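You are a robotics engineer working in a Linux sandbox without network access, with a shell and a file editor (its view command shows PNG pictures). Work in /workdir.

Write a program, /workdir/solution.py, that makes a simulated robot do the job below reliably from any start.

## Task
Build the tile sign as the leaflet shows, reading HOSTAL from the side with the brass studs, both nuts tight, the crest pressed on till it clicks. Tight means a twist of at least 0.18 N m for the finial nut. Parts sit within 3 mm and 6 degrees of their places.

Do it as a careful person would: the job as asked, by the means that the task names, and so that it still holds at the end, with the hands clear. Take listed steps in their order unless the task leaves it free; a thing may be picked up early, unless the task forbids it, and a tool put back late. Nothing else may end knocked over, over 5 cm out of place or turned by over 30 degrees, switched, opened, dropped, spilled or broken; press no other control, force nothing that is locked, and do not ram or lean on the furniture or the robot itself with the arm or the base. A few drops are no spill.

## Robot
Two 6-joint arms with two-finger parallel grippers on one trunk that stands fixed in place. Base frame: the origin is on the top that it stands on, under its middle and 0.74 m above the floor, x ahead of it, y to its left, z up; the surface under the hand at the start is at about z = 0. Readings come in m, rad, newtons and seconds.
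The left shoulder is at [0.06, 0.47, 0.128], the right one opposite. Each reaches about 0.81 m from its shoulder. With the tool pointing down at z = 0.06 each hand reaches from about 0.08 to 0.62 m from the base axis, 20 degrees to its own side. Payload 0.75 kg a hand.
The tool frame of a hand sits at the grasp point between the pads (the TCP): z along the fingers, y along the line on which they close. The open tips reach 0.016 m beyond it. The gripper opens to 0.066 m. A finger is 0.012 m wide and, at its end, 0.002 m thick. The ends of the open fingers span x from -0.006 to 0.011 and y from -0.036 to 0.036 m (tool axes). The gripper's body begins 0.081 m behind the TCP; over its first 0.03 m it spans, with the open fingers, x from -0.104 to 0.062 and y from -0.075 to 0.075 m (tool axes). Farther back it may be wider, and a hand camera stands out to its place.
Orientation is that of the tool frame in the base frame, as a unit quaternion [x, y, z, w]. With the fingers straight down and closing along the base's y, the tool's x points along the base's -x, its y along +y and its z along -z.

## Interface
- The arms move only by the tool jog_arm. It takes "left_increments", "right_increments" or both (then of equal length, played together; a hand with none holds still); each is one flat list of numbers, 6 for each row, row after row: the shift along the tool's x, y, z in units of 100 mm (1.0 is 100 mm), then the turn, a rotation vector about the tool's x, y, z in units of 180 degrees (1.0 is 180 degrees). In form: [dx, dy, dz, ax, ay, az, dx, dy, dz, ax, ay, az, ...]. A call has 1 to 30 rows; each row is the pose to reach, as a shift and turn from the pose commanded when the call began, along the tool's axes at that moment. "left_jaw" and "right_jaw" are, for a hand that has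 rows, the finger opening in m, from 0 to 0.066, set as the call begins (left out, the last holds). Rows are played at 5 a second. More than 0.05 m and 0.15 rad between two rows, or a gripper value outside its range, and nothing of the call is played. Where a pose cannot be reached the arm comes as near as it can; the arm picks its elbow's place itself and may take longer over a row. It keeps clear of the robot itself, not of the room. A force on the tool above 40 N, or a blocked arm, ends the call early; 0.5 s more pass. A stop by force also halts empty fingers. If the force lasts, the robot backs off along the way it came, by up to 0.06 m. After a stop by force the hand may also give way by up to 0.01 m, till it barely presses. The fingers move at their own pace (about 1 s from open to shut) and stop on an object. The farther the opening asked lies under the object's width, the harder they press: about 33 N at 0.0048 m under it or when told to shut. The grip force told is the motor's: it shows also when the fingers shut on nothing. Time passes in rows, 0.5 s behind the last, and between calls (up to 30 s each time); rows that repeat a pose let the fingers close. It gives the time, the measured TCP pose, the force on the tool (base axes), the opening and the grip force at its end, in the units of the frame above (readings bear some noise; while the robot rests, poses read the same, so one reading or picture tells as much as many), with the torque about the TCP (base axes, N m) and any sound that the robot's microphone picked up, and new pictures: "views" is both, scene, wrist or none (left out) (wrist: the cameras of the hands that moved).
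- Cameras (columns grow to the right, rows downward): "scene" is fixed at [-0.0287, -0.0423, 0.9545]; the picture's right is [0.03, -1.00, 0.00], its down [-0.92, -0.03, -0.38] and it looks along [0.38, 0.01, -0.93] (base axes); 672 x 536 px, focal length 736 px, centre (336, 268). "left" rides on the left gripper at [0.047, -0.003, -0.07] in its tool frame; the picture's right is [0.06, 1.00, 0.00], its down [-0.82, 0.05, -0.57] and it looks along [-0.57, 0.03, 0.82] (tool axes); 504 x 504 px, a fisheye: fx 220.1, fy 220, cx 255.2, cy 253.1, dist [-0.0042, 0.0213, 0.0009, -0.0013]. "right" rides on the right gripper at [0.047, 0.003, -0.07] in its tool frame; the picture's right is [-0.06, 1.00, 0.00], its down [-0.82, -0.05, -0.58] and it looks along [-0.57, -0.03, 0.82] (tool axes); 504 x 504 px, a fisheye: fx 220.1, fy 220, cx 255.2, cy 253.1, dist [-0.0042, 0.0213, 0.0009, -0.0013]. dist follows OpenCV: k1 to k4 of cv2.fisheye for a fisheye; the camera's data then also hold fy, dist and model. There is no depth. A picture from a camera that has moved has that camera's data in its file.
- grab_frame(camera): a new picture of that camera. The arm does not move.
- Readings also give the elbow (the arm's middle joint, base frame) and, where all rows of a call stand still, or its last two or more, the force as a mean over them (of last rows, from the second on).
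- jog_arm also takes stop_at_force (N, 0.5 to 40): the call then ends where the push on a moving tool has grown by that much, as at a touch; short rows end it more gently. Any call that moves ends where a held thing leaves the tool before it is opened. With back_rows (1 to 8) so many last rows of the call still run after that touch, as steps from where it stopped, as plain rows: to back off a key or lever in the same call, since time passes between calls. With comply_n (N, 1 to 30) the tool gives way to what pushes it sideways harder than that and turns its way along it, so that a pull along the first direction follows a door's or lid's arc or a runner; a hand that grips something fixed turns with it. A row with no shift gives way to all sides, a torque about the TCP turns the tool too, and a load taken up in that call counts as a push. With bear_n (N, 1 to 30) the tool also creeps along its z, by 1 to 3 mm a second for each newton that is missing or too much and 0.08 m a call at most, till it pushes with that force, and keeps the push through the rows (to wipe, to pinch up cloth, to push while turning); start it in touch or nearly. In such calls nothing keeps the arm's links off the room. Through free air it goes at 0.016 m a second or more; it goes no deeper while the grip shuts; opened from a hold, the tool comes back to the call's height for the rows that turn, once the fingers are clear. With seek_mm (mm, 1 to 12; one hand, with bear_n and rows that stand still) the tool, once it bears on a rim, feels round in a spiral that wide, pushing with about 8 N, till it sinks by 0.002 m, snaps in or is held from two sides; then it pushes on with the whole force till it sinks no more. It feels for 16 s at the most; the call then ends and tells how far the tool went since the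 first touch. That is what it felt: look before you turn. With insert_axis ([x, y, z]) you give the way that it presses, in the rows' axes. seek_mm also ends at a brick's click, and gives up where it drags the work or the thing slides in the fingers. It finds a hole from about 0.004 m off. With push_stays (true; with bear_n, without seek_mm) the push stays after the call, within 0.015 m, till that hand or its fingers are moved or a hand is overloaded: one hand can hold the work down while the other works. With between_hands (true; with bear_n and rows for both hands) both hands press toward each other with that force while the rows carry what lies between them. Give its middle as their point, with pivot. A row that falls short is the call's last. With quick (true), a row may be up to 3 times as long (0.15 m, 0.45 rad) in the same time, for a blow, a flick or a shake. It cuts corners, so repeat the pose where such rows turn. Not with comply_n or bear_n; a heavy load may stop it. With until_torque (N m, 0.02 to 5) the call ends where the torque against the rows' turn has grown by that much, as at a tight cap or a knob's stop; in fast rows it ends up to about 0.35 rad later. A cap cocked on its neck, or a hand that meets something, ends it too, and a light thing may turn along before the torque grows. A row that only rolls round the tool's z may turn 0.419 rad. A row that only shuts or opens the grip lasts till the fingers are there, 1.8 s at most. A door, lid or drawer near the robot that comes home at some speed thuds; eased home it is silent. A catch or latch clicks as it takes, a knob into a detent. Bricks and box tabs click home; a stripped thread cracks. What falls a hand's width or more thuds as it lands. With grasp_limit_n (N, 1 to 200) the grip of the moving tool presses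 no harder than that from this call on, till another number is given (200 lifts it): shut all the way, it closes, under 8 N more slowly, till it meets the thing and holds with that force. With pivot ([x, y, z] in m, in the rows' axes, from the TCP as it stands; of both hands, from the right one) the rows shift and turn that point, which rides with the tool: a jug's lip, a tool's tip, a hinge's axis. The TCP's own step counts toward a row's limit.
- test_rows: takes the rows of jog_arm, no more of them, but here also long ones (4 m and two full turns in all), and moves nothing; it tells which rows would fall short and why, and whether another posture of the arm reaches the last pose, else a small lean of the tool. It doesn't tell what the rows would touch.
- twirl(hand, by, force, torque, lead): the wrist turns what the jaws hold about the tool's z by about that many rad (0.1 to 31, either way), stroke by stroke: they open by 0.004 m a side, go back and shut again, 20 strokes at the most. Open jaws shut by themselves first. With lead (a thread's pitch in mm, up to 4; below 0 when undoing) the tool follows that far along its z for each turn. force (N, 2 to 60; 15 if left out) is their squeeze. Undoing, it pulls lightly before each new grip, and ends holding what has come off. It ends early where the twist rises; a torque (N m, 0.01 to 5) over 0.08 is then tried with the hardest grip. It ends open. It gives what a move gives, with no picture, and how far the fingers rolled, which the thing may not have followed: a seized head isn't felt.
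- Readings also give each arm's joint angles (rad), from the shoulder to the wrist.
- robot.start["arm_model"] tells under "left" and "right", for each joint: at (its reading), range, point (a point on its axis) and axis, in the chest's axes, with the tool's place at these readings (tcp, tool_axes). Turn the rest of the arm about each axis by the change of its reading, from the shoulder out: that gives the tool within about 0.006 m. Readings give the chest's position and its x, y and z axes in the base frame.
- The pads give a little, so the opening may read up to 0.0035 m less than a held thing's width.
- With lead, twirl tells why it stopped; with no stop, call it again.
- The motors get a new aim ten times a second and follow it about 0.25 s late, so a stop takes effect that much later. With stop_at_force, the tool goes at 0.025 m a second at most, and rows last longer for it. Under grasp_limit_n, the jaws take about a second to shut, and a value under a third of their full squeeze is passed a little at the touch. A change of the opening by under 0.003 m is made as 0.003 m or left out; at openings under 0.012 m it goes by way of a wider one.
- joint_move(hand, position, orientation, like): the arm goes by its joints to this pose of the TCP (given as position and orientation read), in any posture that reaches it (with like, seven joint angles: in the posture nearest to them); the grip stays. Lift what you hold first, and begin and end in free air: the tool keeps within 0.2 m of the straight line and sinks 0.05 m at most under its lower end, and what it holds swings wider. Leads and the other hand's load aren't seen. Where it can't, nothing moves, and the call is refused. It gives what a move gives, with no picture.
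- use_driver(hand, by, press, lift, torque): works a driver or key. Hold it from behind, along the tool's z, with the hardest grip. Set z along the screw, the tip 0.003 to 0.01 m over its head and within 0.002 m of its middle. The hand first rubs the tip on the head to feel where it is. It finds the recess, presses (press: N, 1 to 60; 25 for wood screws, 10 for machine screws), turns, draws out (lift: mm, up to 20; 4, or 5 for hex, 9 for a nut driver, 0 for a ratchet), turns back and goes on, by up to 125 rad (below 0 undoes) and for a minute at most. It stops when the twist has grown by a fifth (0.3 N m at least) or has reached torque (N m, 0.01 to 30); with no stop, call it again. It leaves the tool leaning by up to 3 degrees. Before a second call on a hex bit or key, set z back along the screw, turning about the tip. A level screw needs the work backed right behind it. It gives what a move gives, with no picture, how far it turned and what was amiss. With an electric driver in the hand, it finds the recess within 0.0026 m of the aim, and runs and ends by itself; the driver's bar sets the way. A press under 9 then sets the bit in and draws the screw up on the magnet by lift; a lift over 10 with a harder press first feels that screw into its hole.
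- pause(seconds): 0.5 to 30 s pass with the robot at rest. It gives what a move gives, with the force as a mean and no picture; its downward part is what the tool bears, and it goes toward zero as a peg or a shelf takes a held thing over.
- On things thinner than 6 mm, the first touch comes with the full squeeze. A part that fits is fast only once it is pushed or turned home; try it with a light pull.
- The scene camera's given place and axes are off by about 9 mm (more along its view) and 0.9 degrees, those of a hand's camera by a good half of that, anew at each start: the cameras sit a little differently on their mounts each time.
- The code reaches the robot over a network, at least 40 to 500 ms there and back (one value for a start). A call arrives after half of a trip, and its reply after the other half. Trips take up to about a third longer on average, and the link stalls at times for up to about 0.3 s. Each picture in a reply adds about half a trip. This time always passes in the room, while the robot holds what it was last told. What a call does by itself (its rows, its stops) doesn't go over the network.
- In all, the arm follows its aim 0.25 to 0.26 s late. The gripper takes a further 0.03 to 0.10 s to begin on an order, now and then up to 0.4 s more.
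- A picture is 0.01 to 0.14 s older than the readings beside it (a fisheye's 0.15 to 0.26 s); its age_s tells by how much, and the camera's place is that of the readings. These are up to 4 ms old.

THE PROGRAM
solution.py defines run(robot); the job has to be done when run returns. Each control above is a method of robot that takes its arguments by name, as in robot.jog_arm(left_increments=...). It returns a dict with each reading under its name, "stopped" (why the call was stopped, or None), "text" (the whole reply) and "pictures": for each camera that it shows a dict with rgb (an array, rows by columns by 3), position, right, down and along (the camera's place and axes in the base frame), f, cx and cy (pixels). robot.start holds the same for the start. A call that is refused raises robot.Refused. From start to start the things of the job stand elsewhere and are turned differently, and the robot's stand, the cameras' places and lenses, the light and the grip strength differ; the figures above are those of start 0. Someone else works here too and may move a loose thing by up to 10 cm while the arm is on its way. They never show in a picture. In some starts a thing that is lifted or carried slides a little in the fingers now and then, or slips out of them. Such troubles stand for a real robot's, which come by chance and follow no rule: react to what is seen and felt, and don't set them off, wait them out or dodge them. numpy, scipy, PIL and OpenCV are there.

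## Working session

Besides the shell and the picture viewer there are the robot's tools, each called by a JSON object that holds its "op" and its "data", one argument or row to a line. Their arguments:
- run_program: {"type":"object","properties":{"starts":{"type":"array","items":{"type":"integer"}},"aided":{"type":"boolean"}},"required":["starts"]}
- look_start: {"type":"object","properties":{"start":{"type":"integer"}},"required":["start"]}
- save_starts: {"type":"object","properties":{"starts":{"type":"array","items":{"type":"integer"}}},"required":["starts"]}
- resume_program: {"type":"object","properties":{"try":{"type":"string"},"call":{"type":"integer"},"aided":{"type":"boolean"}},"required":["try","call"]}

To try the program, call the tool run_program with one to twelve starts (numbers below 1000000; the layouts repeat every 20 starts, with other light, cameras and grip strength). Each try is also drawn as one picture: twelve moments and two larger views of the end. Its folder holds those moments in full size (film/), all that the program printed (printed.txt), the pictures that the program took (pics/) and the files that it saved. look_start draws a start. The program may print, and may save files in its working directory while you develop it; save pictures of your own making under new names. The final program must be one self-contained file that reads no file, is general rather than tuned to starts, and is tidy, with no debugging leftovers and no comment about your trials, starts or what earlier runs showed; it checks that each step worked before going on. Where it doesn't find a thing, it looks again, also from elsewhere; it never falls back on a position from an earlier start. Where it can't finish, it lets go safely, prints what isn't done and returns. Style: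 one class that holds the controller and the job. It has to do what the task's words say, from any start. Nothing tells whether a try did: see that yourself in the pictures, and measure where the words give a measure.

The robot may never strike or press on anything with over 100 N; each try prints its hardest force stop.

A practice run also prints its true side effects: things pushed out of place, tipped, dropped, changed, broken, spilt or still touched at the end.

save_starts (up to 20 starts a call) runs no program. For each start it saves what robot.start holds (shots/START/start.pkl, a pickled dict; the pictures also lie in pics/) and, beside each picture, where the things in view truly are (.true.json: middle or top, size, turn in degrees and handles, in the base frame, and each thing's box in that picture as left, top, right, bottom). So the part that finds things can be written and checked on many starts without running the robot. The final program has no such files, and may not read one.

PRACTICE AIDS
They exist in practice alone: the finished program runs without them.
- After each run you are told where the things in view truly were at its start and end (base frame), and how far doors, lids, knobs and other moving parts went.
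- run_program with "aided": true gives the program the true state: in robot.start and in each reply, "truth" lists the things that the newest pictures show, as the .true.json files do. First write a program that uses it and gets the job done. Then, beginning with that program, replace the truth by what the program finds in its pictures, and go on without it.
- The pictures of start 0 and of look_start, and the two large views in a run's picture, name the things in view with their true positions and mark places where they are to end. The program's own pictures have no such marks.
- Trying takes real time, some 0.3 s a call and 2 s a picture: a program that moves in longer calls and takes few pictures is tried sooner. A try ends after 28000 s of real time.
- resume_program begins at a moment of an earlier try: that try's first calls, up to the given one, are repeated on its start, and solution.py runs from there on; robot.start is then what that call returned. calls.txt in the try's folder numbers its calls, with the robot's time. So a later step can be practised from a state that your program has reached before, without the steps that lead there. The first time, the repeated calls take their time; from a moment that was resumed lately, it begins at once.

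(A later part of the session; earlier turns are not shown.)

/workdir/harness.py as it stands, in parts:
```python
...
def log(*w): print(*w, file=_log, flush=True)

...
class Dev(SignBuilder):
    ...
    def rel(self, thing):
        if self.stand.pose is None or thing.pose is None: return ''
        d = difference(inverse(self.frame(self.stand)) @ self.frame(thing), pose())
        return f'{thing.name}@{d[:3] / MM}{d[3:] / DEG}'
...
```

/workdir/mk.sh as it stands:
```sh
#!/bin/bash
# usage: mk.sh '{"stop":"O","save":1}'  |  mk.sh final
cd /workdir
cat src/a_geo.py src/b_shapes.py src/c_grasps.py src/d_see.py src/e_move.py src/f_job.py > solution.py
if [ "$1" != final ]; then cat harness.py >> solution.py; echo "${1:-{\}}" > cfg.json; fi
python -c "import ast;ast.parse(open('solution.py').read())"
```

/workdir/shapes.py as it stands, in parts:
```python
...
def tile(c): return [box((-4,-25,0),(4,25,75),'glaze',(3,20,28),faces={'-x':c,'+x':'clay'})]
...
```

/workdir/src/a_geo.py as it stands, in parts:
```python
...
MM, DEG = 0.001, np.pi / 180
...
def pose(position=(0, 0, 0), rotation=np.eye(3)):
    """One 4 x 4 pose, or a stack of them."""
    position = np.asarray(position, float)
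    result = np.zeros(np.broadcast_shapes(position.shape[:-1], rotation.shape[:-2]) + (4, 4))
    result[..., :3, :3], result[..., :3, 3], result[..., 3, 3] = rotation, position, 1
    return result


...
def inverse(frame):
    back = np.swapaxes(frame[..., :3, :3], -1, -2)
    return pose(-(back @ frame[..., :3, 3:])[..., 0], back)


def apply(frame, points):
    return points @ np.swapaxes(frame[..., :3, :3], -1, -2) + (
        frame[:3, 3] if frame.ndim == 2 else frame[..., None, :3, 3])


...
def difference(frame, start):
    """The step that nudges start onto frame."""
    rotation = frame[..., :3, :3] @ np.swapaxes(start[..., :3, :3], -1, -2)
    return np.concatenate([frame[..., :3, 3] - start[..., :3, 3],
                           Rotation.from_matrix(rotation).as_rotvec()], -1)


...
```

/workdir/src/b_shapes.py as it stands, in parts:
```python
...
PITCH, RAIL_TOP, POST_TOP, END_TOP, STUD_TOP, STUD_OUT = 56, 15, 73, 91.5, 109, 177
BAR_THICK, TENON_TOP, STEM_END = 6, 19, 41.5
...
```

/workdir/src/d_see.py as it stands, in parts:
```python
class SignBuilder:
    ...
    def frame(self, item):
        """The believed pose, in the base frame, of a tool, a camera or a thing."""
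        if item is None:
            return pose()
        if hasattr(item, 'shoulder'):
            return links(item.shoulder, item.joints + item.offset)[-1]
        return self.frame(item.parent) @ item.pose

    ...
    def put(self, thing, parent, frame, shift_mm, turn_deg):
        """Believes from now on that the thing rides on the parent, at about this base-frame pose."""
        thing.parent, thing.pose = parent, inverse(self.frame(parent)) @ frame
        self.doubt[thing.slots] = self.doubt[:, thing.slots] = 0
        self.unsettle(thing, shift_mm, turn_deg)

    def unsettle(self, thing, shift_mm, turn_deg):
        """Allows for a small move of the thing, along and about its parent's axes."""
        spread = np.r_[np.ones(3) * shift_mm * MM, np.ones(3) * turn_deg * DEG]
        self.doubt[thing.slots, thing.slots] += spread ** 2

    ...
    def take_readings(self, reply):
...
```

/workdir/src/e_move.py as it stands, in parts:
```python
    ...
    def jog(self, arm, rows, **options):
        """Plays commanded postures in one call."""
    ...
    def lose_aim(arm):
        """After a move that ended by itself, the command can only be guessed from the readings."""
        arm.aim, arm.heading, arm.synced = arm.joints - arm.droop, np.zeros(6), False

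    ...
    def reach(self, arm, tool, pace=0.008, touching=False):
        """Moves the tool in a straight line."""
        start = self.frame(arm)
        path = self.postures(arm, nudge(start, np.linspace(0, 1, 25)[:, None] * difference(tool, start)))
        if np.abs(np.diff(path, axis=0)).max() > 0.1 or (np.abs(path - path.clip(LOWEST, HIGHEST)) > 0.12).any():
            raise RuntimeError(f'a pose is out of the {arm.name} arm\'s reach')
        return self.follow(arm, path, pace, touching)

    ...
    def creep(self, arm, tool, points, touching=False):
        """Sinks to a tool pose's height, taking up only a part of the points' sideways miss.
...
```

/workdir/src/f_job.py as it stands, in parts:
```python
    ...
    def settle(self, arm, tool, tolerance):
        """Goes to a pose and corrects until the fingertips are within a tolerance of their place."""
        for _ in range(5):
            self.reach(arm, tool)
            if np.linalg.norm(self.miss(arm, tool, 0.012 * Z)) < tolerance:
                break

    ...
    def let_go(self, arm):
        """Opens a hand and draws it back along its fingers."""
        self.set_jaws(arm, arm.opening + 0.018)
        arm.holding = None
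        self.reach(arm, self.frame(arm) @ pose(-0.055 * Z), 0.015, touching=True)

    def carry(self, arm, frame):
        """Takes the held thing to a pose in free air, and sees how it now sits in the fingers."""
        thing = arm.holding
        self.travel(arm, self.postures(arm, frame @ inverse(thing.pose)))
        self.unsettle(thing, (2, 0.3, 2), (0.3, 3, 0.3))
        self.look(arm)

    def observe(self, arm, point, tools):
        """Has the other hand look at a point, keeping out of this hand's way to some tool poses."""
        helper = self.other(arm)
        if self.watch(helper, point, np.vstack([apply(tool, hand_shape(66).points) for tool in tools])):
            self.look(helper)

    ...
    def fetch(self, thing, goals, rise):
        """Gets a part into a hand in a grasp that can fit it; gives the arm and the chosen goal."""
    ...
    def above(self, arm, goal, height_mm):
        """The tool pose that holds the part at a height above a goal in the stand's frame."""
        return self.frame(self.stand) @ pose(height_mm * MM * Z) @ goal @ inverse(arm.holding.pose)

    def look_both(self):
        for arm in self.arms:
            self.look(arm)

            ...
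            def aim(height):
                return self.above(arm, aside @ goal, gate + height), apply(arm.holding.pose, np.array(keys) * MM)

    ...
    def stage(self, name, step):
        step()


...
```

```bash
cd /workdir; cat sheet.py; python sheet.py 017_start0 94 95 100 101 102 103 -s 0.55 -w 3
```

```text
import sys,cv2,numpy as np
# sheet.py run n1 n2 ... [-c x0 y0 x1 y1] [-s scale] [-w cols]
a=sys.argv[1:]; crop=None; sc=1; cols=2
if '-c' in a: i=a.index('-c'); crop=list(map(int,a[i+1:i+5])); del a[i:i+5]
if '-s' in a: i=a.index('-s'); sc=float(a[i+1]); del a[i:i+2]
if '-w' in a: i=a.index('-w'); cols=int(a[i+1]); del a[i:i+2]
ims=[]
for n in a[1:]:
    im=cv2.imread(f'runs/{a[0]}/looks/{int(n):03d}.jpg')
    if crop: im=im[crop[1]:crop[3],crop[0]:crop[2]]
    im=cv2.resize(im,None,fx=sc,fy=sc,interpolation=cv2.INTER_AREA if sc<1 else cv2.INTER_CUBIC); cv2.putText(im,n,(5,22),0,.8,(255,0,255),2); ims.append(im)
while len(ims)%cols: ims.append(ims[0]*0)
cv2.imwrite('v/a.jpg',np.vstack([np.hstack(ims[i:i+cols]) for i in range(0,len(ims),cols)]),[1,88])
```

View /workdir/v/a.jpg

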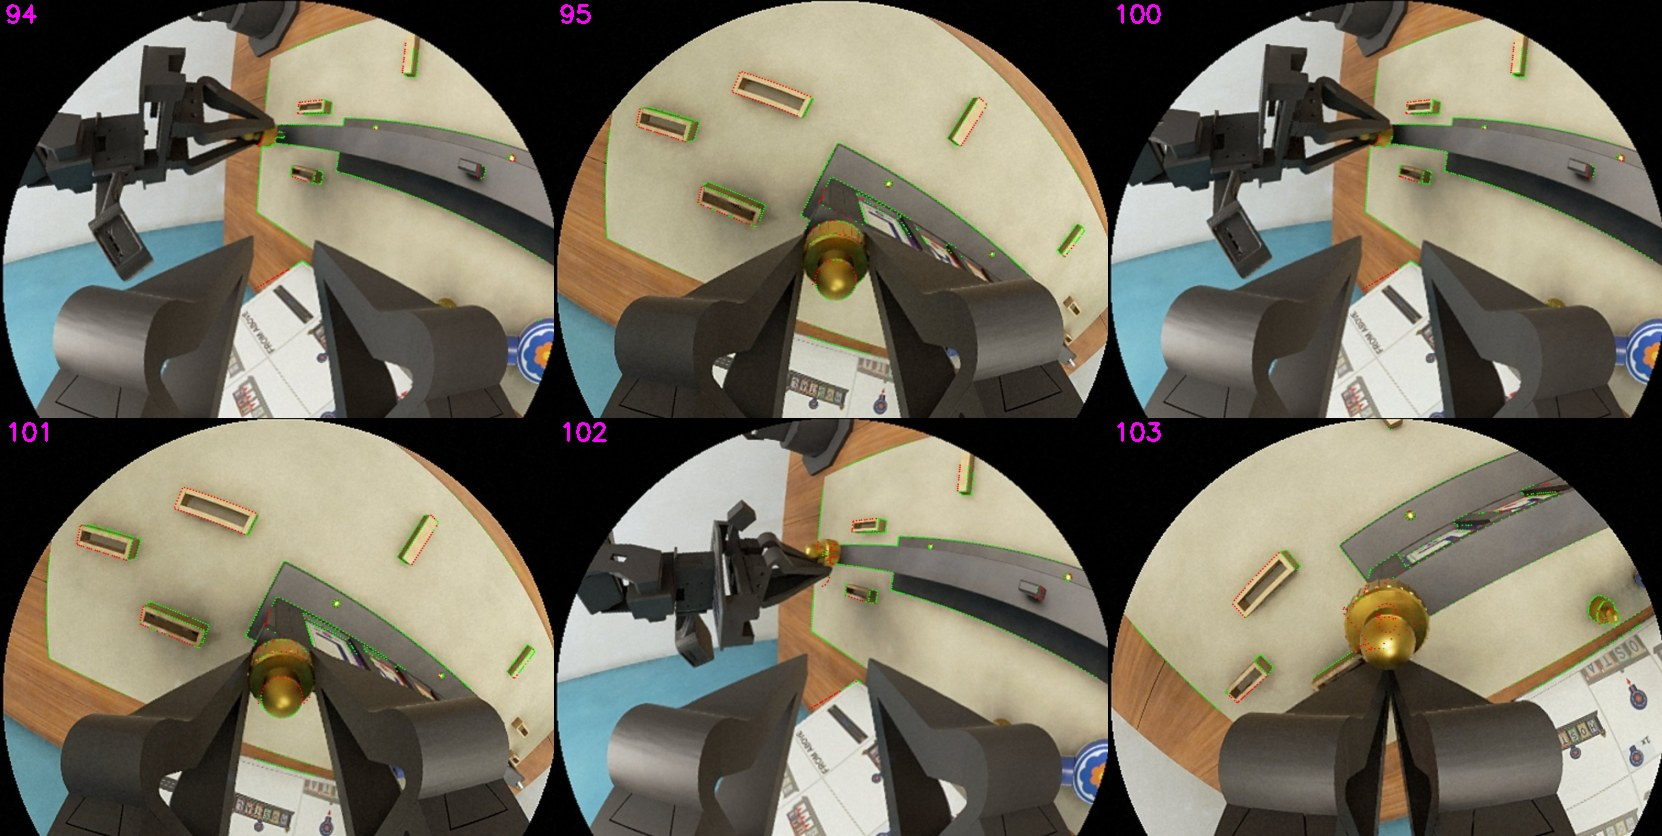

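```bash
cd /workdir; cat > p_nut2.py <<'EOF'
nut = b.nuts[1]; arm = b.arms[1]
def rep(tag, r): log(f'   #{b.robot.n}', tag, 'q6 %.3f aim %.3f' % (arm.joints[5], arm.aim[5]), 'T', np.array(r['right_wrist_torque']) * 1000, 'F', np.array(r['right_wrist_force']), 'open %.1f' % (arm.opening / MM), r['right_grip_force'], r['stopped'], 'clock', r['clock'], 'tool', difference(inverse(b.frame(b.stand)) @ b.frame(arm), pose())[:3] / MM, 'tilt', b.frame(arm)[:2, 2] / DEG)
def roll(to, pace=0.4, **opt):
    n = int(abs(to - arm.aim[5]) / pace) + 1
    rows = np.tile(arm.aim, (n, 1)); rows[:, 5] = np.linspace(arm.aim[5], to, n + 1)[1:]
    steps = np.zeros((n, 6)); steps[:, 5] = (rows[:, 5] - arm.aim[5]) / np.pi
    r = b.take_readings(b.robot.jog_arm(right_increments=steps.ravel().tolist(), **opt))
    arm.aim = rows[-1]
    if r['stopped']: b.lose_aim(arm)
    rep(f'roll {to:.2f}', r)
    return r
def jaws(w, **opt):
    r = b.jog(arm, np.array([arm.aim] * 2), right_jaw=w, **opt); rep('jaws', r)
for k in range(10):
    r = roll(2.8, until_torque=0.12)
    if r['stopped']: break
    jaws(0.036)
    b.put(nut, b.stand, b.frame(nut), 1, 0.5); arm.holding = None
    roll(-2.8)
    b.look_both(); log(b.rel(nut))
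    jaws(0, grasp_limit_n=12)
    b.put(nut, arm, b.frame(nut), 1, 0.5); arm.holding = nut
b.look_both()
b.stage('snug', lambda: None)
EOF
./mk.sh '{"save":1,"resume":"017_start0/ck_on.pkl","probe":"p_nut2.py"}'
```

```text
(no output)
```

{"op": "resume_program", "data": {
  "try": "017_start0",
  "call": 321
}}

```text
start 0: the program ran to its end; ended at 658 s after 45 calls; force stops 0; side effects: ts nut1 is still touched; picture: runs/018_start0/film.png
truly, at the start (base frame, m): sign stand middle [0.356, -0.013, 0.067], turned -90.0 degrees; blue letter tile middle [0.355, 0.327, 0.05], turned -90.0 degrees; yellow letter tile middle [0.407, -0.268, 0.05], turned -90.0 degrees; green letter tile middle [0.357, -0.353, 0.05], turned -90.0 degrees; orange letter tile middle [0.305, 0.242, 0.05], turned -90.0 degrees; red letter tile middle [0.405, 0.242, 0.05], turned -90.0 degrees; purple letter tile middle [0.307, -0.268, 0.05], turned -90.0 degrees; top bar middle [0.246, -0.014, 0.032], turned -90.0 degrees; finial nut middle [0.479, -0.019, 0.027], turned 121.0 degrees; finial nut middle [0.253, -0.342, 0.027], turned 8.0 degrees; flower crest middle [0.452, 0.073, 0.022], turned -149.0 degrees; beige work board middle [0.351, -0.013, 0.013], turned -90.0 degrees; tile sign leaflet middle [0.642, -0.049, 0.133], turned -88.0 degrees
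truly, at the end (base frame, m): sign stand middle [0.356, -0.013, 0.067], turned -90.0 degrees; blue letter tile middle [0.356, 0.127, 0.066], turned -90.0 degrees; yellow letter tile middle [0.356, 0.071, 0.066], turned -89.0 degrees; green letter tile middle [0.356, 0.014, 0.066], turned -89.0 degrees; orange letter tile middle [0.356, -0.042, 0.066], turned -90.0 degrees; red letter tile middle [0.356, -0.097, 0.066], turned -90.0 degrees; purple letter tile middle [0.356, -0.154, 0.066], turned -89.0 degrees; top bar middle [0.356, -0.014, 0.114], turned -90.0 degrees; finial nut middle [0.479, -0.019, 0.027], turned 121.0 degrees; finial nut middle [0.356, -0.19, 0.125], turned -10.0 degrees; flower crest middle [0.452, 0.073, 0.022], turned -149.0 degrees; beige work board middle [0.351, -0.013, 0.013], turned -90.0 degrees; tile sign leaflet middle [0.642, -0.049, 0.133], turned -88.0 degrees
calls 366 looks 117 real 65
```

```bash
cd /workdir; cat runs/018_start0/log.txt | sed 's/  */ /g; s/\[ /[/g; s/ \]/]/g' | cut -c1-220 | grep -v '^end'
```

```text
 #322 roll 2.80 q6 2.790 aim 2.800 T [-180. 0. 70.] F [-0.3 -0.6 4.6] open 24.2 32.7 None clock 566.7 tool [-1.2 -176.9 121.1] tilt [0.7 0.1]
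 #323 jaws q6 2.795 aim 2.800 T [20. 0. 10.] F [-0.2 1.4 0.1] open 36.1 0.1 None clock 568.5 tool [-1.2 -175.7 120.7] tilt [0.8 0.4]
 #324 roll -2.80 q6 -2.784 aim -2.800 T [50. -30. 0.] F [-0.6 -0.3 0.9] open 36.1 0.0 None clock 572.1 tool [-2.6 -176.8 118.9] tilt [0.7 0.]
 #325 look102 l stand:98/139
 #326 look103 r stand:53/294 L:58/19 secon:63/97
second nut@[0.4 -177.1 104.1][-1.2 0.9 4.6]
 #327 jaws q6 -2.800 aim -2.800 T [-50. -60. -20.] F [0.4 -2.2 2.5] open 25.1 9.9 None clock 575.7 tool [-0.2 -177. 118.9] tilt [0.5 -0.]
 #328 roll 2.80 q6 2.788 aim 2.800 T [-30. -70. 30.] F [0.7 0.2 0.7] open 24.9 10.1 None clock 579.8 tool [0.2 -177.4 118.4] tilt [0.7 -0.2]
 #329 jaws q6 2.794 aim 2.800 T [0. -10. 20.] F [0.2 -0.6 0.] open 35.9 0.1 None clock 581.2 tool [-0.4 -176.9 118.2] tilt [0.5 -0.]
 #330 roll -2.80 q6 -2.785 aim -2.800 T [-10. 10. -40.] F [-0.2 -0.3 0.] open 35.9 0.1 None clock 585.0 tool [-0.1 -176.7 118.1] tilt [0.6 -0.]
 #331 look104 l stand:97/138
 #332 look105 r stand:51/288 secon:67/91
second nut@[0.4 -177. 102.7][-0.7 0.3 44.1]
 #333 jaws q6 -2.795 aim -2.800 T [-10. 50. -70.] F [-0.3 -0.8 3.] open 25.1 9.7 None clock 588.4 tool [-0.9 -177.9 118.1] tilt [0.2 -0.3]
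 #334 roll 2.80 q6 2.782 aim 2.800 T [-60. -50. 80.] F [0. 0.4 -0.4] open 24.4 10.0 None clock 592.8 tool [0.1 -177.6 117.7] tilt [0.4 -0.2]
 #335 jaws q6 2.794 aim 2.800 T [-20. -30. 0.] F [0.8 0.7 0.4] open 35.4 0.1 None clock 594.2 tool [-0.7 -176.9 117.8] tilt [0.3 -0.1]
 #336 roll -2.80 q6 -2.783 aim -2.800 T [30. -30. -20.] F [-1.2 -1.9 -0.2] open 35.4 0.0 None clock 597.9 tool [-1.5 -177.8 117.5] tilt [-0. -0.4]
 #337 look106 l stand:97/137
 #338 look107 r stand:51/276 secon:71/89
second nut@[0.5 -176.8 102.5][0. 0.2 84.]
 #339 jaws q6 -2.800 aim -2.800 T [100. -70. 30.] F [1.2 0.1 0.4] open 24.9 9.6 None clock 601.7 tool [1.1 -176.2 117.9] tilt [0.8 0.1]
 #340 roll 2.80 q6 2.787 aim 2.800 T [-30. 0. 70.] F [2.8 1.6 1.] open 24.6 9.0 None clock 605.3 tool [0.9 -176.1 117.5] tilt [0.8 0.]
 #341 jaws q6 2.796 aim 2.800 T [0. -20. 60.] F [0.4 0.2 0.2] open 35.6 0.0 None clock 606.8 tool [0.2 -175.6 117.6] tilt [0.6 0.]
 #342 roll -2.80 q6 -2.791 aim -2.800 T [-30. -10. -50.] F [0.7 0.6 0.1] open 35.6 0.0 None clock 610.4 tool [-0.6 -176.3 117.4] tilt [0.3 -0.]
 #343 look108 l stand:97/138
 #344 look109 r stand:48/276 secon:67/97
second nut@[0.5 -176.9 101.9][0.3 0.9 123.5]
 #345 jaws q6 -2.802 aim -2.800 T [-40. -90. 10.] F [1.2 0.2 -0.4] open 25.1 9.5 None clock 613.8 tool [0.7 -176.8 117.3] tilt [0.6 -0.]
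 #346 roll 2.80 q6 2.787 aim 2.800 T [-60. -50. 60.] F [0.8 0.5 0.1] open 25.1 9.5 None clock 617.8 tool [0.9 -176.9 116.9] tilt [0.6 -0.2]
 #347 jaws q6 2.793 aim 2.800 T [-30. 10. 40.] F [1.9 1.1 0.] open 36.1 0.0 None clock 619.2 tool [0.3 -176.1 116.6] tilt [0.5 -0.]
 #348 roll -2.80 q6 -2.785 aim -2.800 T [-40. 50. -30.] F [0.2 0.7 -0.5] open 36.1 0.0 None clock 622.9 tool [0.2 -176.1 116.6] tilt [0.6 -0.1]
 #349 look110 l stand:97/137
 #350 look111 r stand:51/274 secon:76/92
second nut@[0.4 -176.9 100.8][0.5 1.1 162.9]
 #351 jaws q6 -2.794 aim -2.800 T [40. -20. -80.] F [-0.6 -1.7 0.9] open 25.3 10.0 None clock 626.3 tool [-1.5 -177.6 116.2] tilt [0.1 -0.3]
 #352 roll 2.80 q6 2.790 aim 2.800 T [-40. -30. 90.] F [1.2 0.4 0.2] open 24.4 10.0 None clock 632.4 tool [0.4 -176.9 116.] tilt [0.4 -0.2]
 #353 jaws q6 2.795 aim 2.800 T [-50. 60. 50.] F [0.4 1. 0.2] open 36.5 0.0 None clock 633.9 tool [0.3 -176.8 115.9] tilt [0.4 -0.2]
 #354 roll -2.80 q6 -2.790 aim -2.800 T [-20. -10. -40.] F [-1.8 -0.6 -0.8] open 36.5 0.1 None clock 637.5 tool [-1.4 -177.6 116.1] tilt [-0. -0.5]
 #355 look112 l stand:97/136
 #356 look113 r stand:50/280 secon:68/95
second nut@[0.5 -176.9 100.2][-0.8 -0.6 -157.2]
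 #357 jaws q6 -2.796 aim -2.800 T [-10. 30. -60.] F [0.7 0.7 -0.3] open 24.9 9.7 None clock 640.9 tool [0. -176.9 116.6] tilt [0.3 -0.2]
 #358 roll 2.80 q6 2.792 aim 2.800 T [-60. 90. 60.] F [1.5 -0.4 -0.1] open 24.4 9.8 None clock 645.7 tool [0.3 -177. 116.2] tilt [0.4 -0.3]
 #359 jaws q6 2.796 aim 2.800 T [-10. 10. 20.] F [1. 0.9 0.4] open 35.4 0.0 None clock 647.1 tool [0.4 -176.8 116.2] tilt [0.4 -0.3]
 #360 roll -2.80 q6 -2.783 aim -2.800 T [-20. -20. -50.] F [0.2 -0.6 -0.4] open 35.4 0.2 None clock 650.7 tool [-0.8 -177.3 116.2] tilt [0.1 -0.4]
 #361 look114 l stand:97/137
 #362 look115 r stand:48/278 secon:73/92
second nut@[0.3 -176.8 98.7][-0.6 -0.2 -117.6]
 #363 jaws q6 -2.798 aim -2.800 T [-50. 30. -30.] F [-0.2 -1.9 0.3] open 25.1 9.6 None clock 654.1 tool [-1.2 -177.4 116.2] tilt [-0.2 -0.6]
 #364 jog_arm {'stopped': 'stopped in row 4 (right hand): the torque grew by the amount asked; the commanded pose is now the measured one', 'stopped in row 4 (right hand)': 'the torque grew by the amount asked; the comma
 #364 roll 2.80 q6 -1.477 aim -1.475 T [-10. 70. -110.] F [0.6 0.3 1.] open 25.1 10.5 stopped in row 4 (right hand): the torque grew by the amount asked; the commanded pose is now the measured one clock 656.5 tool [-0.9 
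 #365 look116 l stand:97/137 second nut@[0.5 -176.8 97.9][-0.7 -0.4 166.8]
 #366 look117 r stand:83/100 secon:66/65 second nut@[-0.1 -177.2 98.2][-0.4 -0.3 166.7]
== snug at call 366 clock 656.5 real 65
```

```bash
cd /workdir; cat > p_nut3.py <<'EOF'
nut = b.nuts[1]; arm = b.arms[1]
def rep(tag, r): log(f'   #{b.robot.n}', tag, 'q6 %.3f aim %.3f' % (arm.joints[5], arm.aim[5]), 'T', np.array(r['right_wrist_torque']) * 1000, 'F', np.array(r['right_wrist_force']), 'open %.1f' % (arm.opening / MM), r['right_grip_force'], r['stopped'], 'clock', r['clock'], 'tool', difference(inverse(b.frame(b.stand)) @ b.frame(arm), pose())[:3] / MM)
def roll(to, pace=0.4, **opt):
    n = int(abs(to - arm.aim[5]) / pace) + 1
    rows = np.tile(arm.aim, (n, 1)); rows[:, 5] = np.linspace(arm.aim[5], to, n + 1)[1:]
    steps = np.zeros((n, 6)); steps[:, 5] = (rows[:, 5] - arm.aim[5]) / np.pi
    r = b.take_readings(b.robot.jog_arm(right_increments=steps.ravel().tolist(), **opt))
    arm.aim = rows[-1]
    if r['stopped']: b.lose_aim(arm)
    rep(f'roll {to:.2f}', r)
    return r
def jaws(w, **opt):
    r = b.jog(arm, np.array([arm.aim] * 2), right_jaw=w, **opt); rep('jaws', r)
jaws(0, grasp_limit_n=200)
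for k in range(25):
    r = roll(arm.aim[5] + 0.03, 0.02)
b.look_both()
EOF
./mk.sh '{"save":1,"resume":"018_start0/ck_snug.pkl","probe":"p_nut3.py"}'; python sheet.py 018_start0 103 117 -s 0.8
```

```text
(no output)
```

{"op": "resume_program", "data": {
  "try": "018_start0",
  "call": 366
}}

```text
start 0: the program ran to its end; ended at 691 s after 28 calls; force stops 0; side effects: ts nut1 is still touched; picture: runs/019_start0/film.png
truly, at the start (base frame, m): sign stand middle [0.356, -0.013, 0.067], turned -90.0 degrees; blue letter tile middle [0.355, 0.327, 0.05], turned -90.0 degrees; yellow letter tile middle [0.407, -0.268, 0.05], turned -90.0 degrees; green letter tile middle [0.357, -0.353, 0.05], turned -90.0 degrees; orange letter tile middle [0.305, 0.242, 0.05], turned -90.0 degrees; red letter tile middle [0.405, 0.242, 0.05], turned -90.0 degrees; purple letter tile middle [0.307, -0.268, 0.05], turned -90.0 degrees; top bar middle [0.246, -0.014, 0.032], turned -90.0 degrees; finial nut middle [0.479, -0.019, 0.027], turned 121.0 degrees; finial nut middle [0.253, -0.342, 0.027], turned 8.0 degrees; flower crest middle [0.452, 0.073, 0.022], turned -149.0 degrees; beige work board middle [0.351, -0.013, 0.013], turned -90.0 degrees; tile sign leaflet middle [0.642, -0.049, 0.133], turned -88.0 degrees
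truly, at the end (base frame, m): sign stand middle [0.355, -0.013, 0.067], turned -90.0 degrees; blue letter tile middle [0.356, 0.127, 0.066], turned -90.0 degrees; yellow letter tile middle [0.356, 0.071, 0.066], turned -90.0 degrees; green letter tile middle [0.355, 0.014, 0.066], turned -89.0 degrees; orange letter tile middle [0.356, -0.042, 0.066], turned -90.0 degrees; red letter tile middle [0.356, -0.097, 0.066], turned -90.0 degrees; purple letter tile middle [0.356, -0.154, 0.066], turned -89.0 degrees; top bar middle [0.355, -0.014, 0.114], turned -90.0 degrees; finial nut middle [0.479, -0.019, 0.027], turned 121.0 degrees; finial nut middle [0.356, -0.19, 0.125], turned -31.0 degrees; flower crest middle [0.452, 0.073, 0.022], turned -149.0 degrees; beige work board middle [0.351, -0.013, 0.013], turned -90.0 degrees; tile sign leaflet middle [0.642, -0.049, 0.133], turned -88.0 degrees
calls 394 looks 119 real 29
```

View /workdir/v/a.jpg

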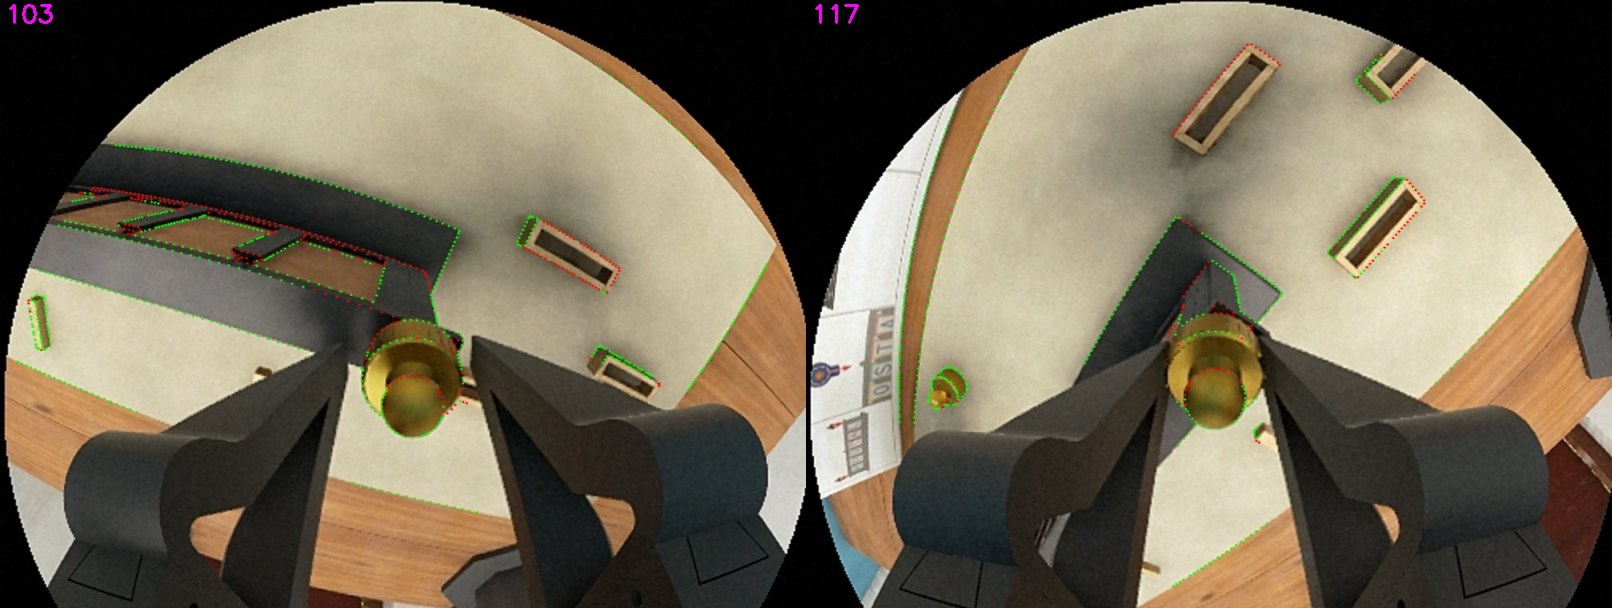

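```bash
cd /workdir; cat runs/019_start0/log.txt | sed 's/  */ /g; s/\[ /[/g; s/ \]/]/g' | cut -c1-220 | grep -v '^end'
```

```text
 #367 jaws q6 -1.485 aim -1.475 T [-110. 180. -50.] F [0.4 0.5 2.3] open 24.4 30.8 None clock 658.9 tool [-1.2 -175.8 115.7]
 #368 roll -1.45 q6 -1.468 aim -1.445 T [-190. 310. 210.] F [1.7 1. 1.6] open 24.4 31.6 None clock 660.1 tool [-1.2 -175.7 115.7]
 #369 roll -1.42 q6 -1.439 aim -1.415 T [-130. 330. 230.] F [1.2 0.7 1.7] open 24.4 31.5 None clock 661.3 tool [-1.1 -175.7 115.7]
 #370 roll -1.39 q6 -1.418 aim -1.385 T [20. -40. 230.] F [1.7 1.6 -0.3] open 24.4 31.6 None clock 662.6 tool [-1.1 -175.7 115.7]
 #371 roll -1.36 q6 -1.381 aim -1.355 T [-140. 280. 310.] F [1.8 0. 0.1] open 24.4 31.5 None clock 663.8 tool [-1.1 -175.8 115.7]
 #372 roll -1.33 q6 -1.358 aim -1.325 T [-120. 130. 300.] F [1.7 0.6 0.9] open 24.4 31.6 None clock 665.0 tool [-1. -175.7 115.7]
 #373 roll -1.30 q6 -1.325 aim -1.295 T [-140. 190. 340.] F [1.7 0.3 0.7] open 24.4 31.4 None clock 666.3 tool [-1. -175.7 115.7]
 #374 roll -1.27 q6 -1.295 aim -1.265 T [-80. 150. 370.] F [2.4 0.9 -0.1] open 24.4 31.8 None clock 667.5 tool [-1. -175.6 115.7]
 #375 roll -1.24 q6 -1.267 aim -1.235 T [20. -60. 410.] F [1.3 -0.4 -0.2] open 24.4 31.6 None clock 668.8 tool [-0.9 -175.6 115.7]
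 #376 roll -1.21 q6 -1.236 aim -1.205 T [0. -80. 350.] F [1.4 0.7 -0.5] open 24.4 31.2 None clock 670.0 tool [-0.9 -175.6 115.7]
 #377 roll -1.18 q6 -1.211 aim -1.175 T [-50. -120. 380.] F [2.3 1.3 -0.3] open 24.4 31.2 None clock 671.2 tool [-0.9 -175.5 115.7]
 #378 roll -1.15 q6 -1.180 aim -1.145 T [-50. -50. 520.] F [2.8 1.4 -0.7] open 24.4 31.6 None clock 672.5 tool [-0.8 -175.6 115.7]
 #379 roll -1.12 q6 -1.149 aim -1.115 T [-70. 120. 490.] F [2.6 1.2 0.5] open 24.4 31.6 None clock 673.7 tool [-0.9 -175.4 115.7]
 #380 roll -1.09 q6 -1.117 aim -1.085 T [-80. 70. 520.] F [1.8 2.6 0.6] open 24.6 32.7 None clock 675.0 tool [-0.8 -175.2 115.8]
 #381 roll -1.06 q6 -1.093 aim -1.055 T [-90. 100. 430.] F [1.9 1.6 0.4] open 24.6 32.7 None clock 676.2 tool [-0.8 -175. 115.8]
 #382 roll -1.03 q6 -1.063 aim -1.025 T [-50. 70. 460.] F [1.5 0.8 0.1] open 24.9 32.4 None clock 677.4 tool [-0.8 -174.8 115.8]
 #383 roll -1.00 q6 -1.035 aim -0.995 T [-50. 80. 410.] F [1.7 0.9 0.2] open 24.9 32.9 None clock 678.7 tool [-0.8 -174.7 115.8]
 #384 roll -0.97 q6 -1.000 aim -0.965 T [-20. 70. 400.] F [2. 1.3 0.4] open 24.9 33.4 None clock 679.9 tool [-0.7 -174.5 115.8]
 #385 roll -0.94 q6 -0.969 aim -0.935 T [-10. 70. 430.] F [2.1 1.4 0.5] open 25.1 33.2 None clock 681.1 tool [-0.7 -174.5 115.8]
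 #386 roll -0.91 q6 -0.939 aim -0.905 T [-90. 160. 370.] F [1.2 1.3 -0.5] open 25.1 33.0 None clock 682.3 tool [-0.6 -174.5 115.8]
 #387 roll -0.88 q6 -0.912 aim -0.875 T [-20. 100. 380.] F [1. 1.6 0.1] open 25.1 32.3 None clock 683.5 tool [-0.5 -174.4 115.8]
 #388 roll -0.85 q6 -0.872 aim -0.845 T [-50. 150. 290.] F [3.5 2.6 1.] open 25.1 32.7 None clock 684.8 tool [-0.4 -174.4 115.8]
 #389 roll -0.82 q6 -0.846 aim -0.815 T [-20. 20. 270.] F [2.2 0.8 0.] open 25.1 32.5 None clock 686.0 tool [-0.3 -174.4 115.8]
 #390 roll -0.79 q6 -0.817 aim -0.785 T [30. 60. 260.] F [2.7 0.8 0.7] open 25.1 32.8 None clock 687.2 tool [-0.3 -174.3 115.8]
 #391 roll -0.76 q6 -0.787 aim -0.755 T [-20. 30. 230.] F [2. 1.3 -0.1] open 25.1 33.0 None clock 688.4 tool [-0.2 -174.5 115.8]
 #392 roll -0.73 q6 -0.754 aim -0.725 T [-10. 60. 220.] F [1.8 1.5 0.5] open 24.9 32.7 None clock 689.7 tool [-0.1 -174.3 115.8]
 #393 look118 l stand:96/137 secon:78/41 second nut@[-0.2 -179.3 96.5][-0.5 0. 125.1]
 #394 look119 r stand:84/159 secon:26/66 second nut@[-0.3 -176.3 98.1][-0.3 -0.9 125.2]
```

```bash
cd /workdir; cat > p_crest1.py <<'EOF'
nut = b.nuts[1]; arm = b.arms[1]
b.jog(arm, np.array([arm.aim] * 2), right_jaw=0.04, grasp_limit_n=200)
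b.put(nut, b.stand, b.frame(nut), 1, 1)
b.let_go(arm)
crest = b.crest
arm, goal = b.fetch(crest, pose(np.array([[0, 0, END_TOP + BAR_THICK + STEM_END]]) * MM), 0.04)
b.goal = goal
b.carry(arm, b.above(arm, goal, 35) @ crest.pose)
b.observe(arm, apply(b.frame(b.stand) @ goal, -0.025 * Z), [b.above(arm, goal, 0)])
keys = np.array(((0, -10, -STEM_END), (0, 10, -STEM_END))) * MM
def aim(h): return b.above(arm, goal, h), apply(crest.pose, keys)
b.settle(arm, aim(26)[0], 4 * MM)
b.reach(arm, aim(22)[0])
b.creep(arm, *aim(19))
b.look_both()
b.creep(arm, *aim(17))
b.creep(arm, *aim(15))
b.look_both()
b.stage('over', lambda: None)
for h in (11, 7, 3, 0):
    b.creep(arm, *aim(h), touching=True)
    b.unsettle(crest, (0.5, 0.2, 0.5), (0.2, 1, 0.2))
    b.look_both()
b.stage('on', lambda: None)
EOF
./mk.sh '{"save":1,"resume":"018_start0/ck_snug.pkl","probe":"p_crest1.py"}'
```

```text
(no output)
```

{"op": "resume_program", "data": {
  "try": "018_start0",
  "call": 366
}}

```text
start 0: the program ran to its end; ended at 761 s after 60 calls; force stops 0; side effects: ts crest is still touched; picture: runs/020_start0/film.png
truly, at the start (base frame, m): sign stand middle [0.356, -0.013, 0.067], turned -90.0 degrees; blue letter tile middle [0.355, 0.327, 0.05], turned -90.0 degrees; yellow letter tile middle [0.407, -0.268, 0.05], turned -90.0 degrees; green letter tile middle [0.357, -0.353, 0.05], turned -90.0 degrees; orange letter tile middle [0.305, 0.242, 0.05], turned -90.0 degrees; red letter tile middle [0.405, 0.242, 0.05], turned -90.0 degrees; purple letter tile middle [0.307, -0.268, 0.05], turned -90.0 degrees; top bar middle [0.246, -0.014, 0.032], turned -90.0 degrees; finial nut middle [0.479, -0.019, 0.027], turned 121.0 degrees; finial nut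 middle [0.253, -0.342, 0.027], turned 8.0 degrees; flower crest middle [0.452, 0.073, 0.022], turned -149.0 degrees; beige work board middle [0.351, -0.013, 0.013], turned -90.0 degrees; tile sign leaflet middle [0.642, -0.049, 0.133], turned -88.0 degrees
truly, at the end (base frame, m): sign stand middle [0.356, -0.013, 0.067], turned -90.0 degrees; blue letter tile middle [0.356, 0.127, 0.066], turned -90.0 degrees; yellow letter tile middle [0.356, 0.071, 0.066], turned -89.0 degrees; green letter tile middle [0.356, 0.014, 0.066], turned -89.0 degrees; orange letter tile middle [0.356, -0.042, 0.066], turned -90.0 degrees; red letter tile middle [0.356, -0.097, 0.066], turned -90.0 degrees; purple letter tile middle [0.356, -0.154, 0.066], turned -89.0 degrees; top bar middle [0.356, -0.014, 0.114], turned -90.0 degrees; finial nut middle [0.479, -0.019, 0.027], turned 121.0 degrees; finial nut middle [0.356, -0.19, 0.125], turned -10.0 degrees; flower crest middle [0.356, -0.014, 0.146], turned 89.0 degrees; beige work board middle [0.351, -0.013, 0.013], turned -90.0 degrees; tile sign leaflet middle [0.642, -0.049, 0.133], turned -88.0 degrees
calls 426 looks 137 real 61
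```

```bash
cd /workdir; cat runs/020_start0/log.txt | sed 's/  */ /g; s/\[ /[/g; s/ \]/]/g' | cut -c1-220 | grep -v '^end'
```

```text
 #368 jaws r 57.8 -> 57.9 0.1N
 #369 reach r by[-0.2 0.1 55.] err[-0.3 -0.7 -1.][-0.4 0.4 0.5] F[-0.4 -0.3 -1.7]
 plan crest l:start:7 l:board:7 l:board:37 l:goal:60
 #371 travel r to[217.6 -361.7 254.7] q[35. -31. 115. -2. 94. 35.] droop[-1.5 -3. 7.8 -2.1 2.4 -4.2]
 #372 jaws l 70.4 -> 65.6 0.0N
 #373 travel l to[439.1 83.1 90.9] q[-45. 35. 65. -2. 71. -18.] droop[0.7 29. -6.5 0.7 14.8 -5.2]
 #374 look118 l stand:41/456 crest:85/146
 #375 reach l by[1.8 -1. -29.] err[-0.2 0.2 -0.5][-0.4 -0.4 0.] F[1.2 -0.8 1.4]
 #376 look119 l stand:31/332 crest:78/268
 #377 reach l by[1.8 -2.3 -20.5] err[-0.1 0.2 0.3][0.2 0.3 -0.2] F[-3.4 2.9 0.9]
 #378 reach l by[0.5 -0.7 -6.3] err[0.4 -0.2 1.8][0.1 -0.3 -0.2] F[1.1 -0.4 0.2]
 #379 reach l by[-0.4 0.2 -1.8] err[-0.9 -0.7 -0.5][-0.2 0.2 0.3] F[0. 1. 0.9]
 #380 jaws l 0.0 -> 53.2 32.6N
 #381 reach l by[0. 0. 40.] err[-0.2 1.4 -5.7][0.3 0.4 0.2] F[0. -0.2 -1.3]
 plan crest l:start:6 l:board:7 l:board:37 l:goal:60
 #383 travel l to[229.5 178.5 74.1] q[-56. 2. 119. -8. 53. 30.] droop[-0.6 13.1 5.9 -2. 7.6 2.6]
 #384 look120 l stand:90/253 crest:74/273 crest@[-119. 193. 48.8][-54.1 84.6 48.]
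 #385 reach l by[0.1 -1.5 -29.2] err[0.6 -1.7 0.4][-0.2 -0.2 0.2] F[0.1 -0.3 1.3]
 #386 reach l by[-0.6 1.7 -8.4] err[1.1 1.5 0.2][0.3 0.1 0.1] F[-0.3 -0.5 1.7]
 #387 reach l by[-1.1 -1.5 -6.2] err[1.4 0.7 3.][0.1 -0.2 -0.1] F[-0.4 5.2 11.2]
 #388 jaws l 71.2 -> 65.6 0.0N
 #389 reach l by[3.4 6.6 54.5] err[-1.3 0.7 0.6][-0.1 0. -0.3] F[0. -1.2 -1.9]
 #390 look121 l stand:91/300 crest:74/182
 plan crest l:start:36 l:goal:60
 #391 jaws l 70.4 -> 66.0 0.1N
 #393 travel l to[248.3 216.2 73.] q[-31. -2. 132. -47. 53. -70.] droop[-3. 16.8 4.3 -0.7 -0.8 -4.5]
 #394 look122 l stand:93/270 crest:41/131
 #395 reach l by[-6.3 -13.3 -20.6] err[1.4 1.3 0.6][-0. -0.4 -0.1] F[-0.6 -0.1 2.5]
 #396 look123 l stand:97/241 crest:46/249
 #397 reach l by[-6.7 -12.4 -18.1] err[-0.2 1. -0.4][0.2 -0.1 0.2] F[-0.2 -0.7 2.]
 #398 reach l by[-1.3 -4.2 -4.5] err[-0.8 -0. -1.][0.1 0.5 -0.2] F[-1.1 1.6 1.2]
 #399 jaws l 0.0 -> 53.7 32.5N
 #400 reach l by[0. 0. 40.] err[-1. 0.1 2.4][0.1 -0.5 -0.1] F[-0.3 1.5 -1.3]
 plan crest l:start:35 l:goal:60
 #402 travel l to[338.8 -14.4 189.6] q[-77. 30. 72. 61. 71. -97.] droop[1.6 26.1 2.5 -9.9 1.8 5.8]
 #403 look124 l stand:76/157 crest:92/279 secon:28/18 crest@[-2.2 -1.3 168.2][-0.1 0.2 -0.2]
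 #404 travel r to[417.7 -109.3 193.1] q[31. 20. 78. 42. 72. 34.] droop[4.3 16.8 17.7 -10.8 -5.2 -8.5]
 #405 look125 r stand:78/240 crest:61/80 crest@[-1.2 -1.5 168.][-0.2 0.7 -0.6]
 #406 reach l by[1.1 1.3 -3.1] err[-0.5 0.5 0.6][-0.2 0.4 0.1] F[0.1 0.1 0.2]
 #407 reach l by[0.5 -0.5 -4.6] err[1. -1. 1.5][-0.3 -0.5 -0.1] F[0.6 -1.5 0.8]
 #408 creep l to[0.7 0.3 -0.9 0.8 0.3 -1.] [-0.3 -0.5 -0.2] F[-0.5 -0.9 0.8]
 #409 look126 l stand:78/174 H:47/17 crest:87/280 crest@[-0.5 0.2 157.6][-0.4 -0.6 -0.1]
 #410 look127 r stand:76/239 crest:58/71 crest@[0. 0.2 157.5][-0.4 -0.6 0.2]
 #411 creep l to[0.1 -0.3 0.6 -0. -0.3 0.4] [-0.4 -0.6 0.4] F[0.4 -1.1 1.1]
 #412 creep l to[-0.2 0.1 0.7 -0.3 0.1 0.5] [-0.5 -0.6 0.3] F[0.2 -0.6 1.1]
 #413 look128 l stand:77/195 H:47/17 crest:89/279 crest@[-1. 0.3 154.8][-0.5 -0.7 0.4]
 #414 look129 r stand:76/245 crest:55/69 crest@[-0.6 0.3 154.7][-0.4 -0.6 0.4]
 #415 creep l to[-0.8 -1. 1.3 -0.9 -1. 1.1] [-0.6 -0.6 0.2] F[-0.3 -1.4 2.1]
 #416 look130 l stand:79/210 H:52/21 crest:89/279 secon:52/23 crest@[-1.6 -0.5 151.2][-0.6 -0.6 0.3]
 #417 look131 r stand:76/245 crest:61/67 crest@[-1.4 -0.5 151.1][-0.6 -0.7 0.1]
 #418 creep l to[-1.2 -0.7 -0.7 -1.3 -0.7 -0.7] [-0.1 -0.7 0.2] F[-0.8 0.6 0.2]
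 #419 look132 l stand:79/254 H:55/22 crest:85/281 crest@[-1.8 -0.9 145.3][-0.2 -0.9 0.2]
 #420 look133 r stand:77/243 crest:50/60 crest@[-1.3 -0.9 145.2][-0.2 -0.9 0.2]
 #421 creep l to[-0.6 -1.2 0.9 -0.7 -1.2 0.9] [-0. -0.7 0.3] F[0. -0.9 1.7]
 #422 look134 l stand:79/273 H:53/19 crest:80/278 crest@[-1.6 -1.1 143.1][-0.1 -0.5 0.4]
 #423 look135 r stand:76/235 crest:52/62 crest@[-1.4 -1.1 143.][-0.1 -0.5 0.2]
 #424 creep l to[-0.8 -1.3 2. -0.9 -1.3 1.9] [-0.1 -0.5 0.3] F[-1.2 -0.9 2.9]
 #425 look136 l stand:79/286 H:57/21 crest:82/281 crest@[-1.6 -1.2 141.2][-0.2 -0.3 0.3]
 #426 look137 r stand:77/241 crest:52/61 crest@[-1.2 -1.2 141.1][-0.2 -0.6 0.2]
== on at call 426 clock 759.6 real 61
```

```bash
cd /workdir; python sheet.py 020_start0 122 129 136 137 -s 0.7 -w 2
```

```text
(no output)
```

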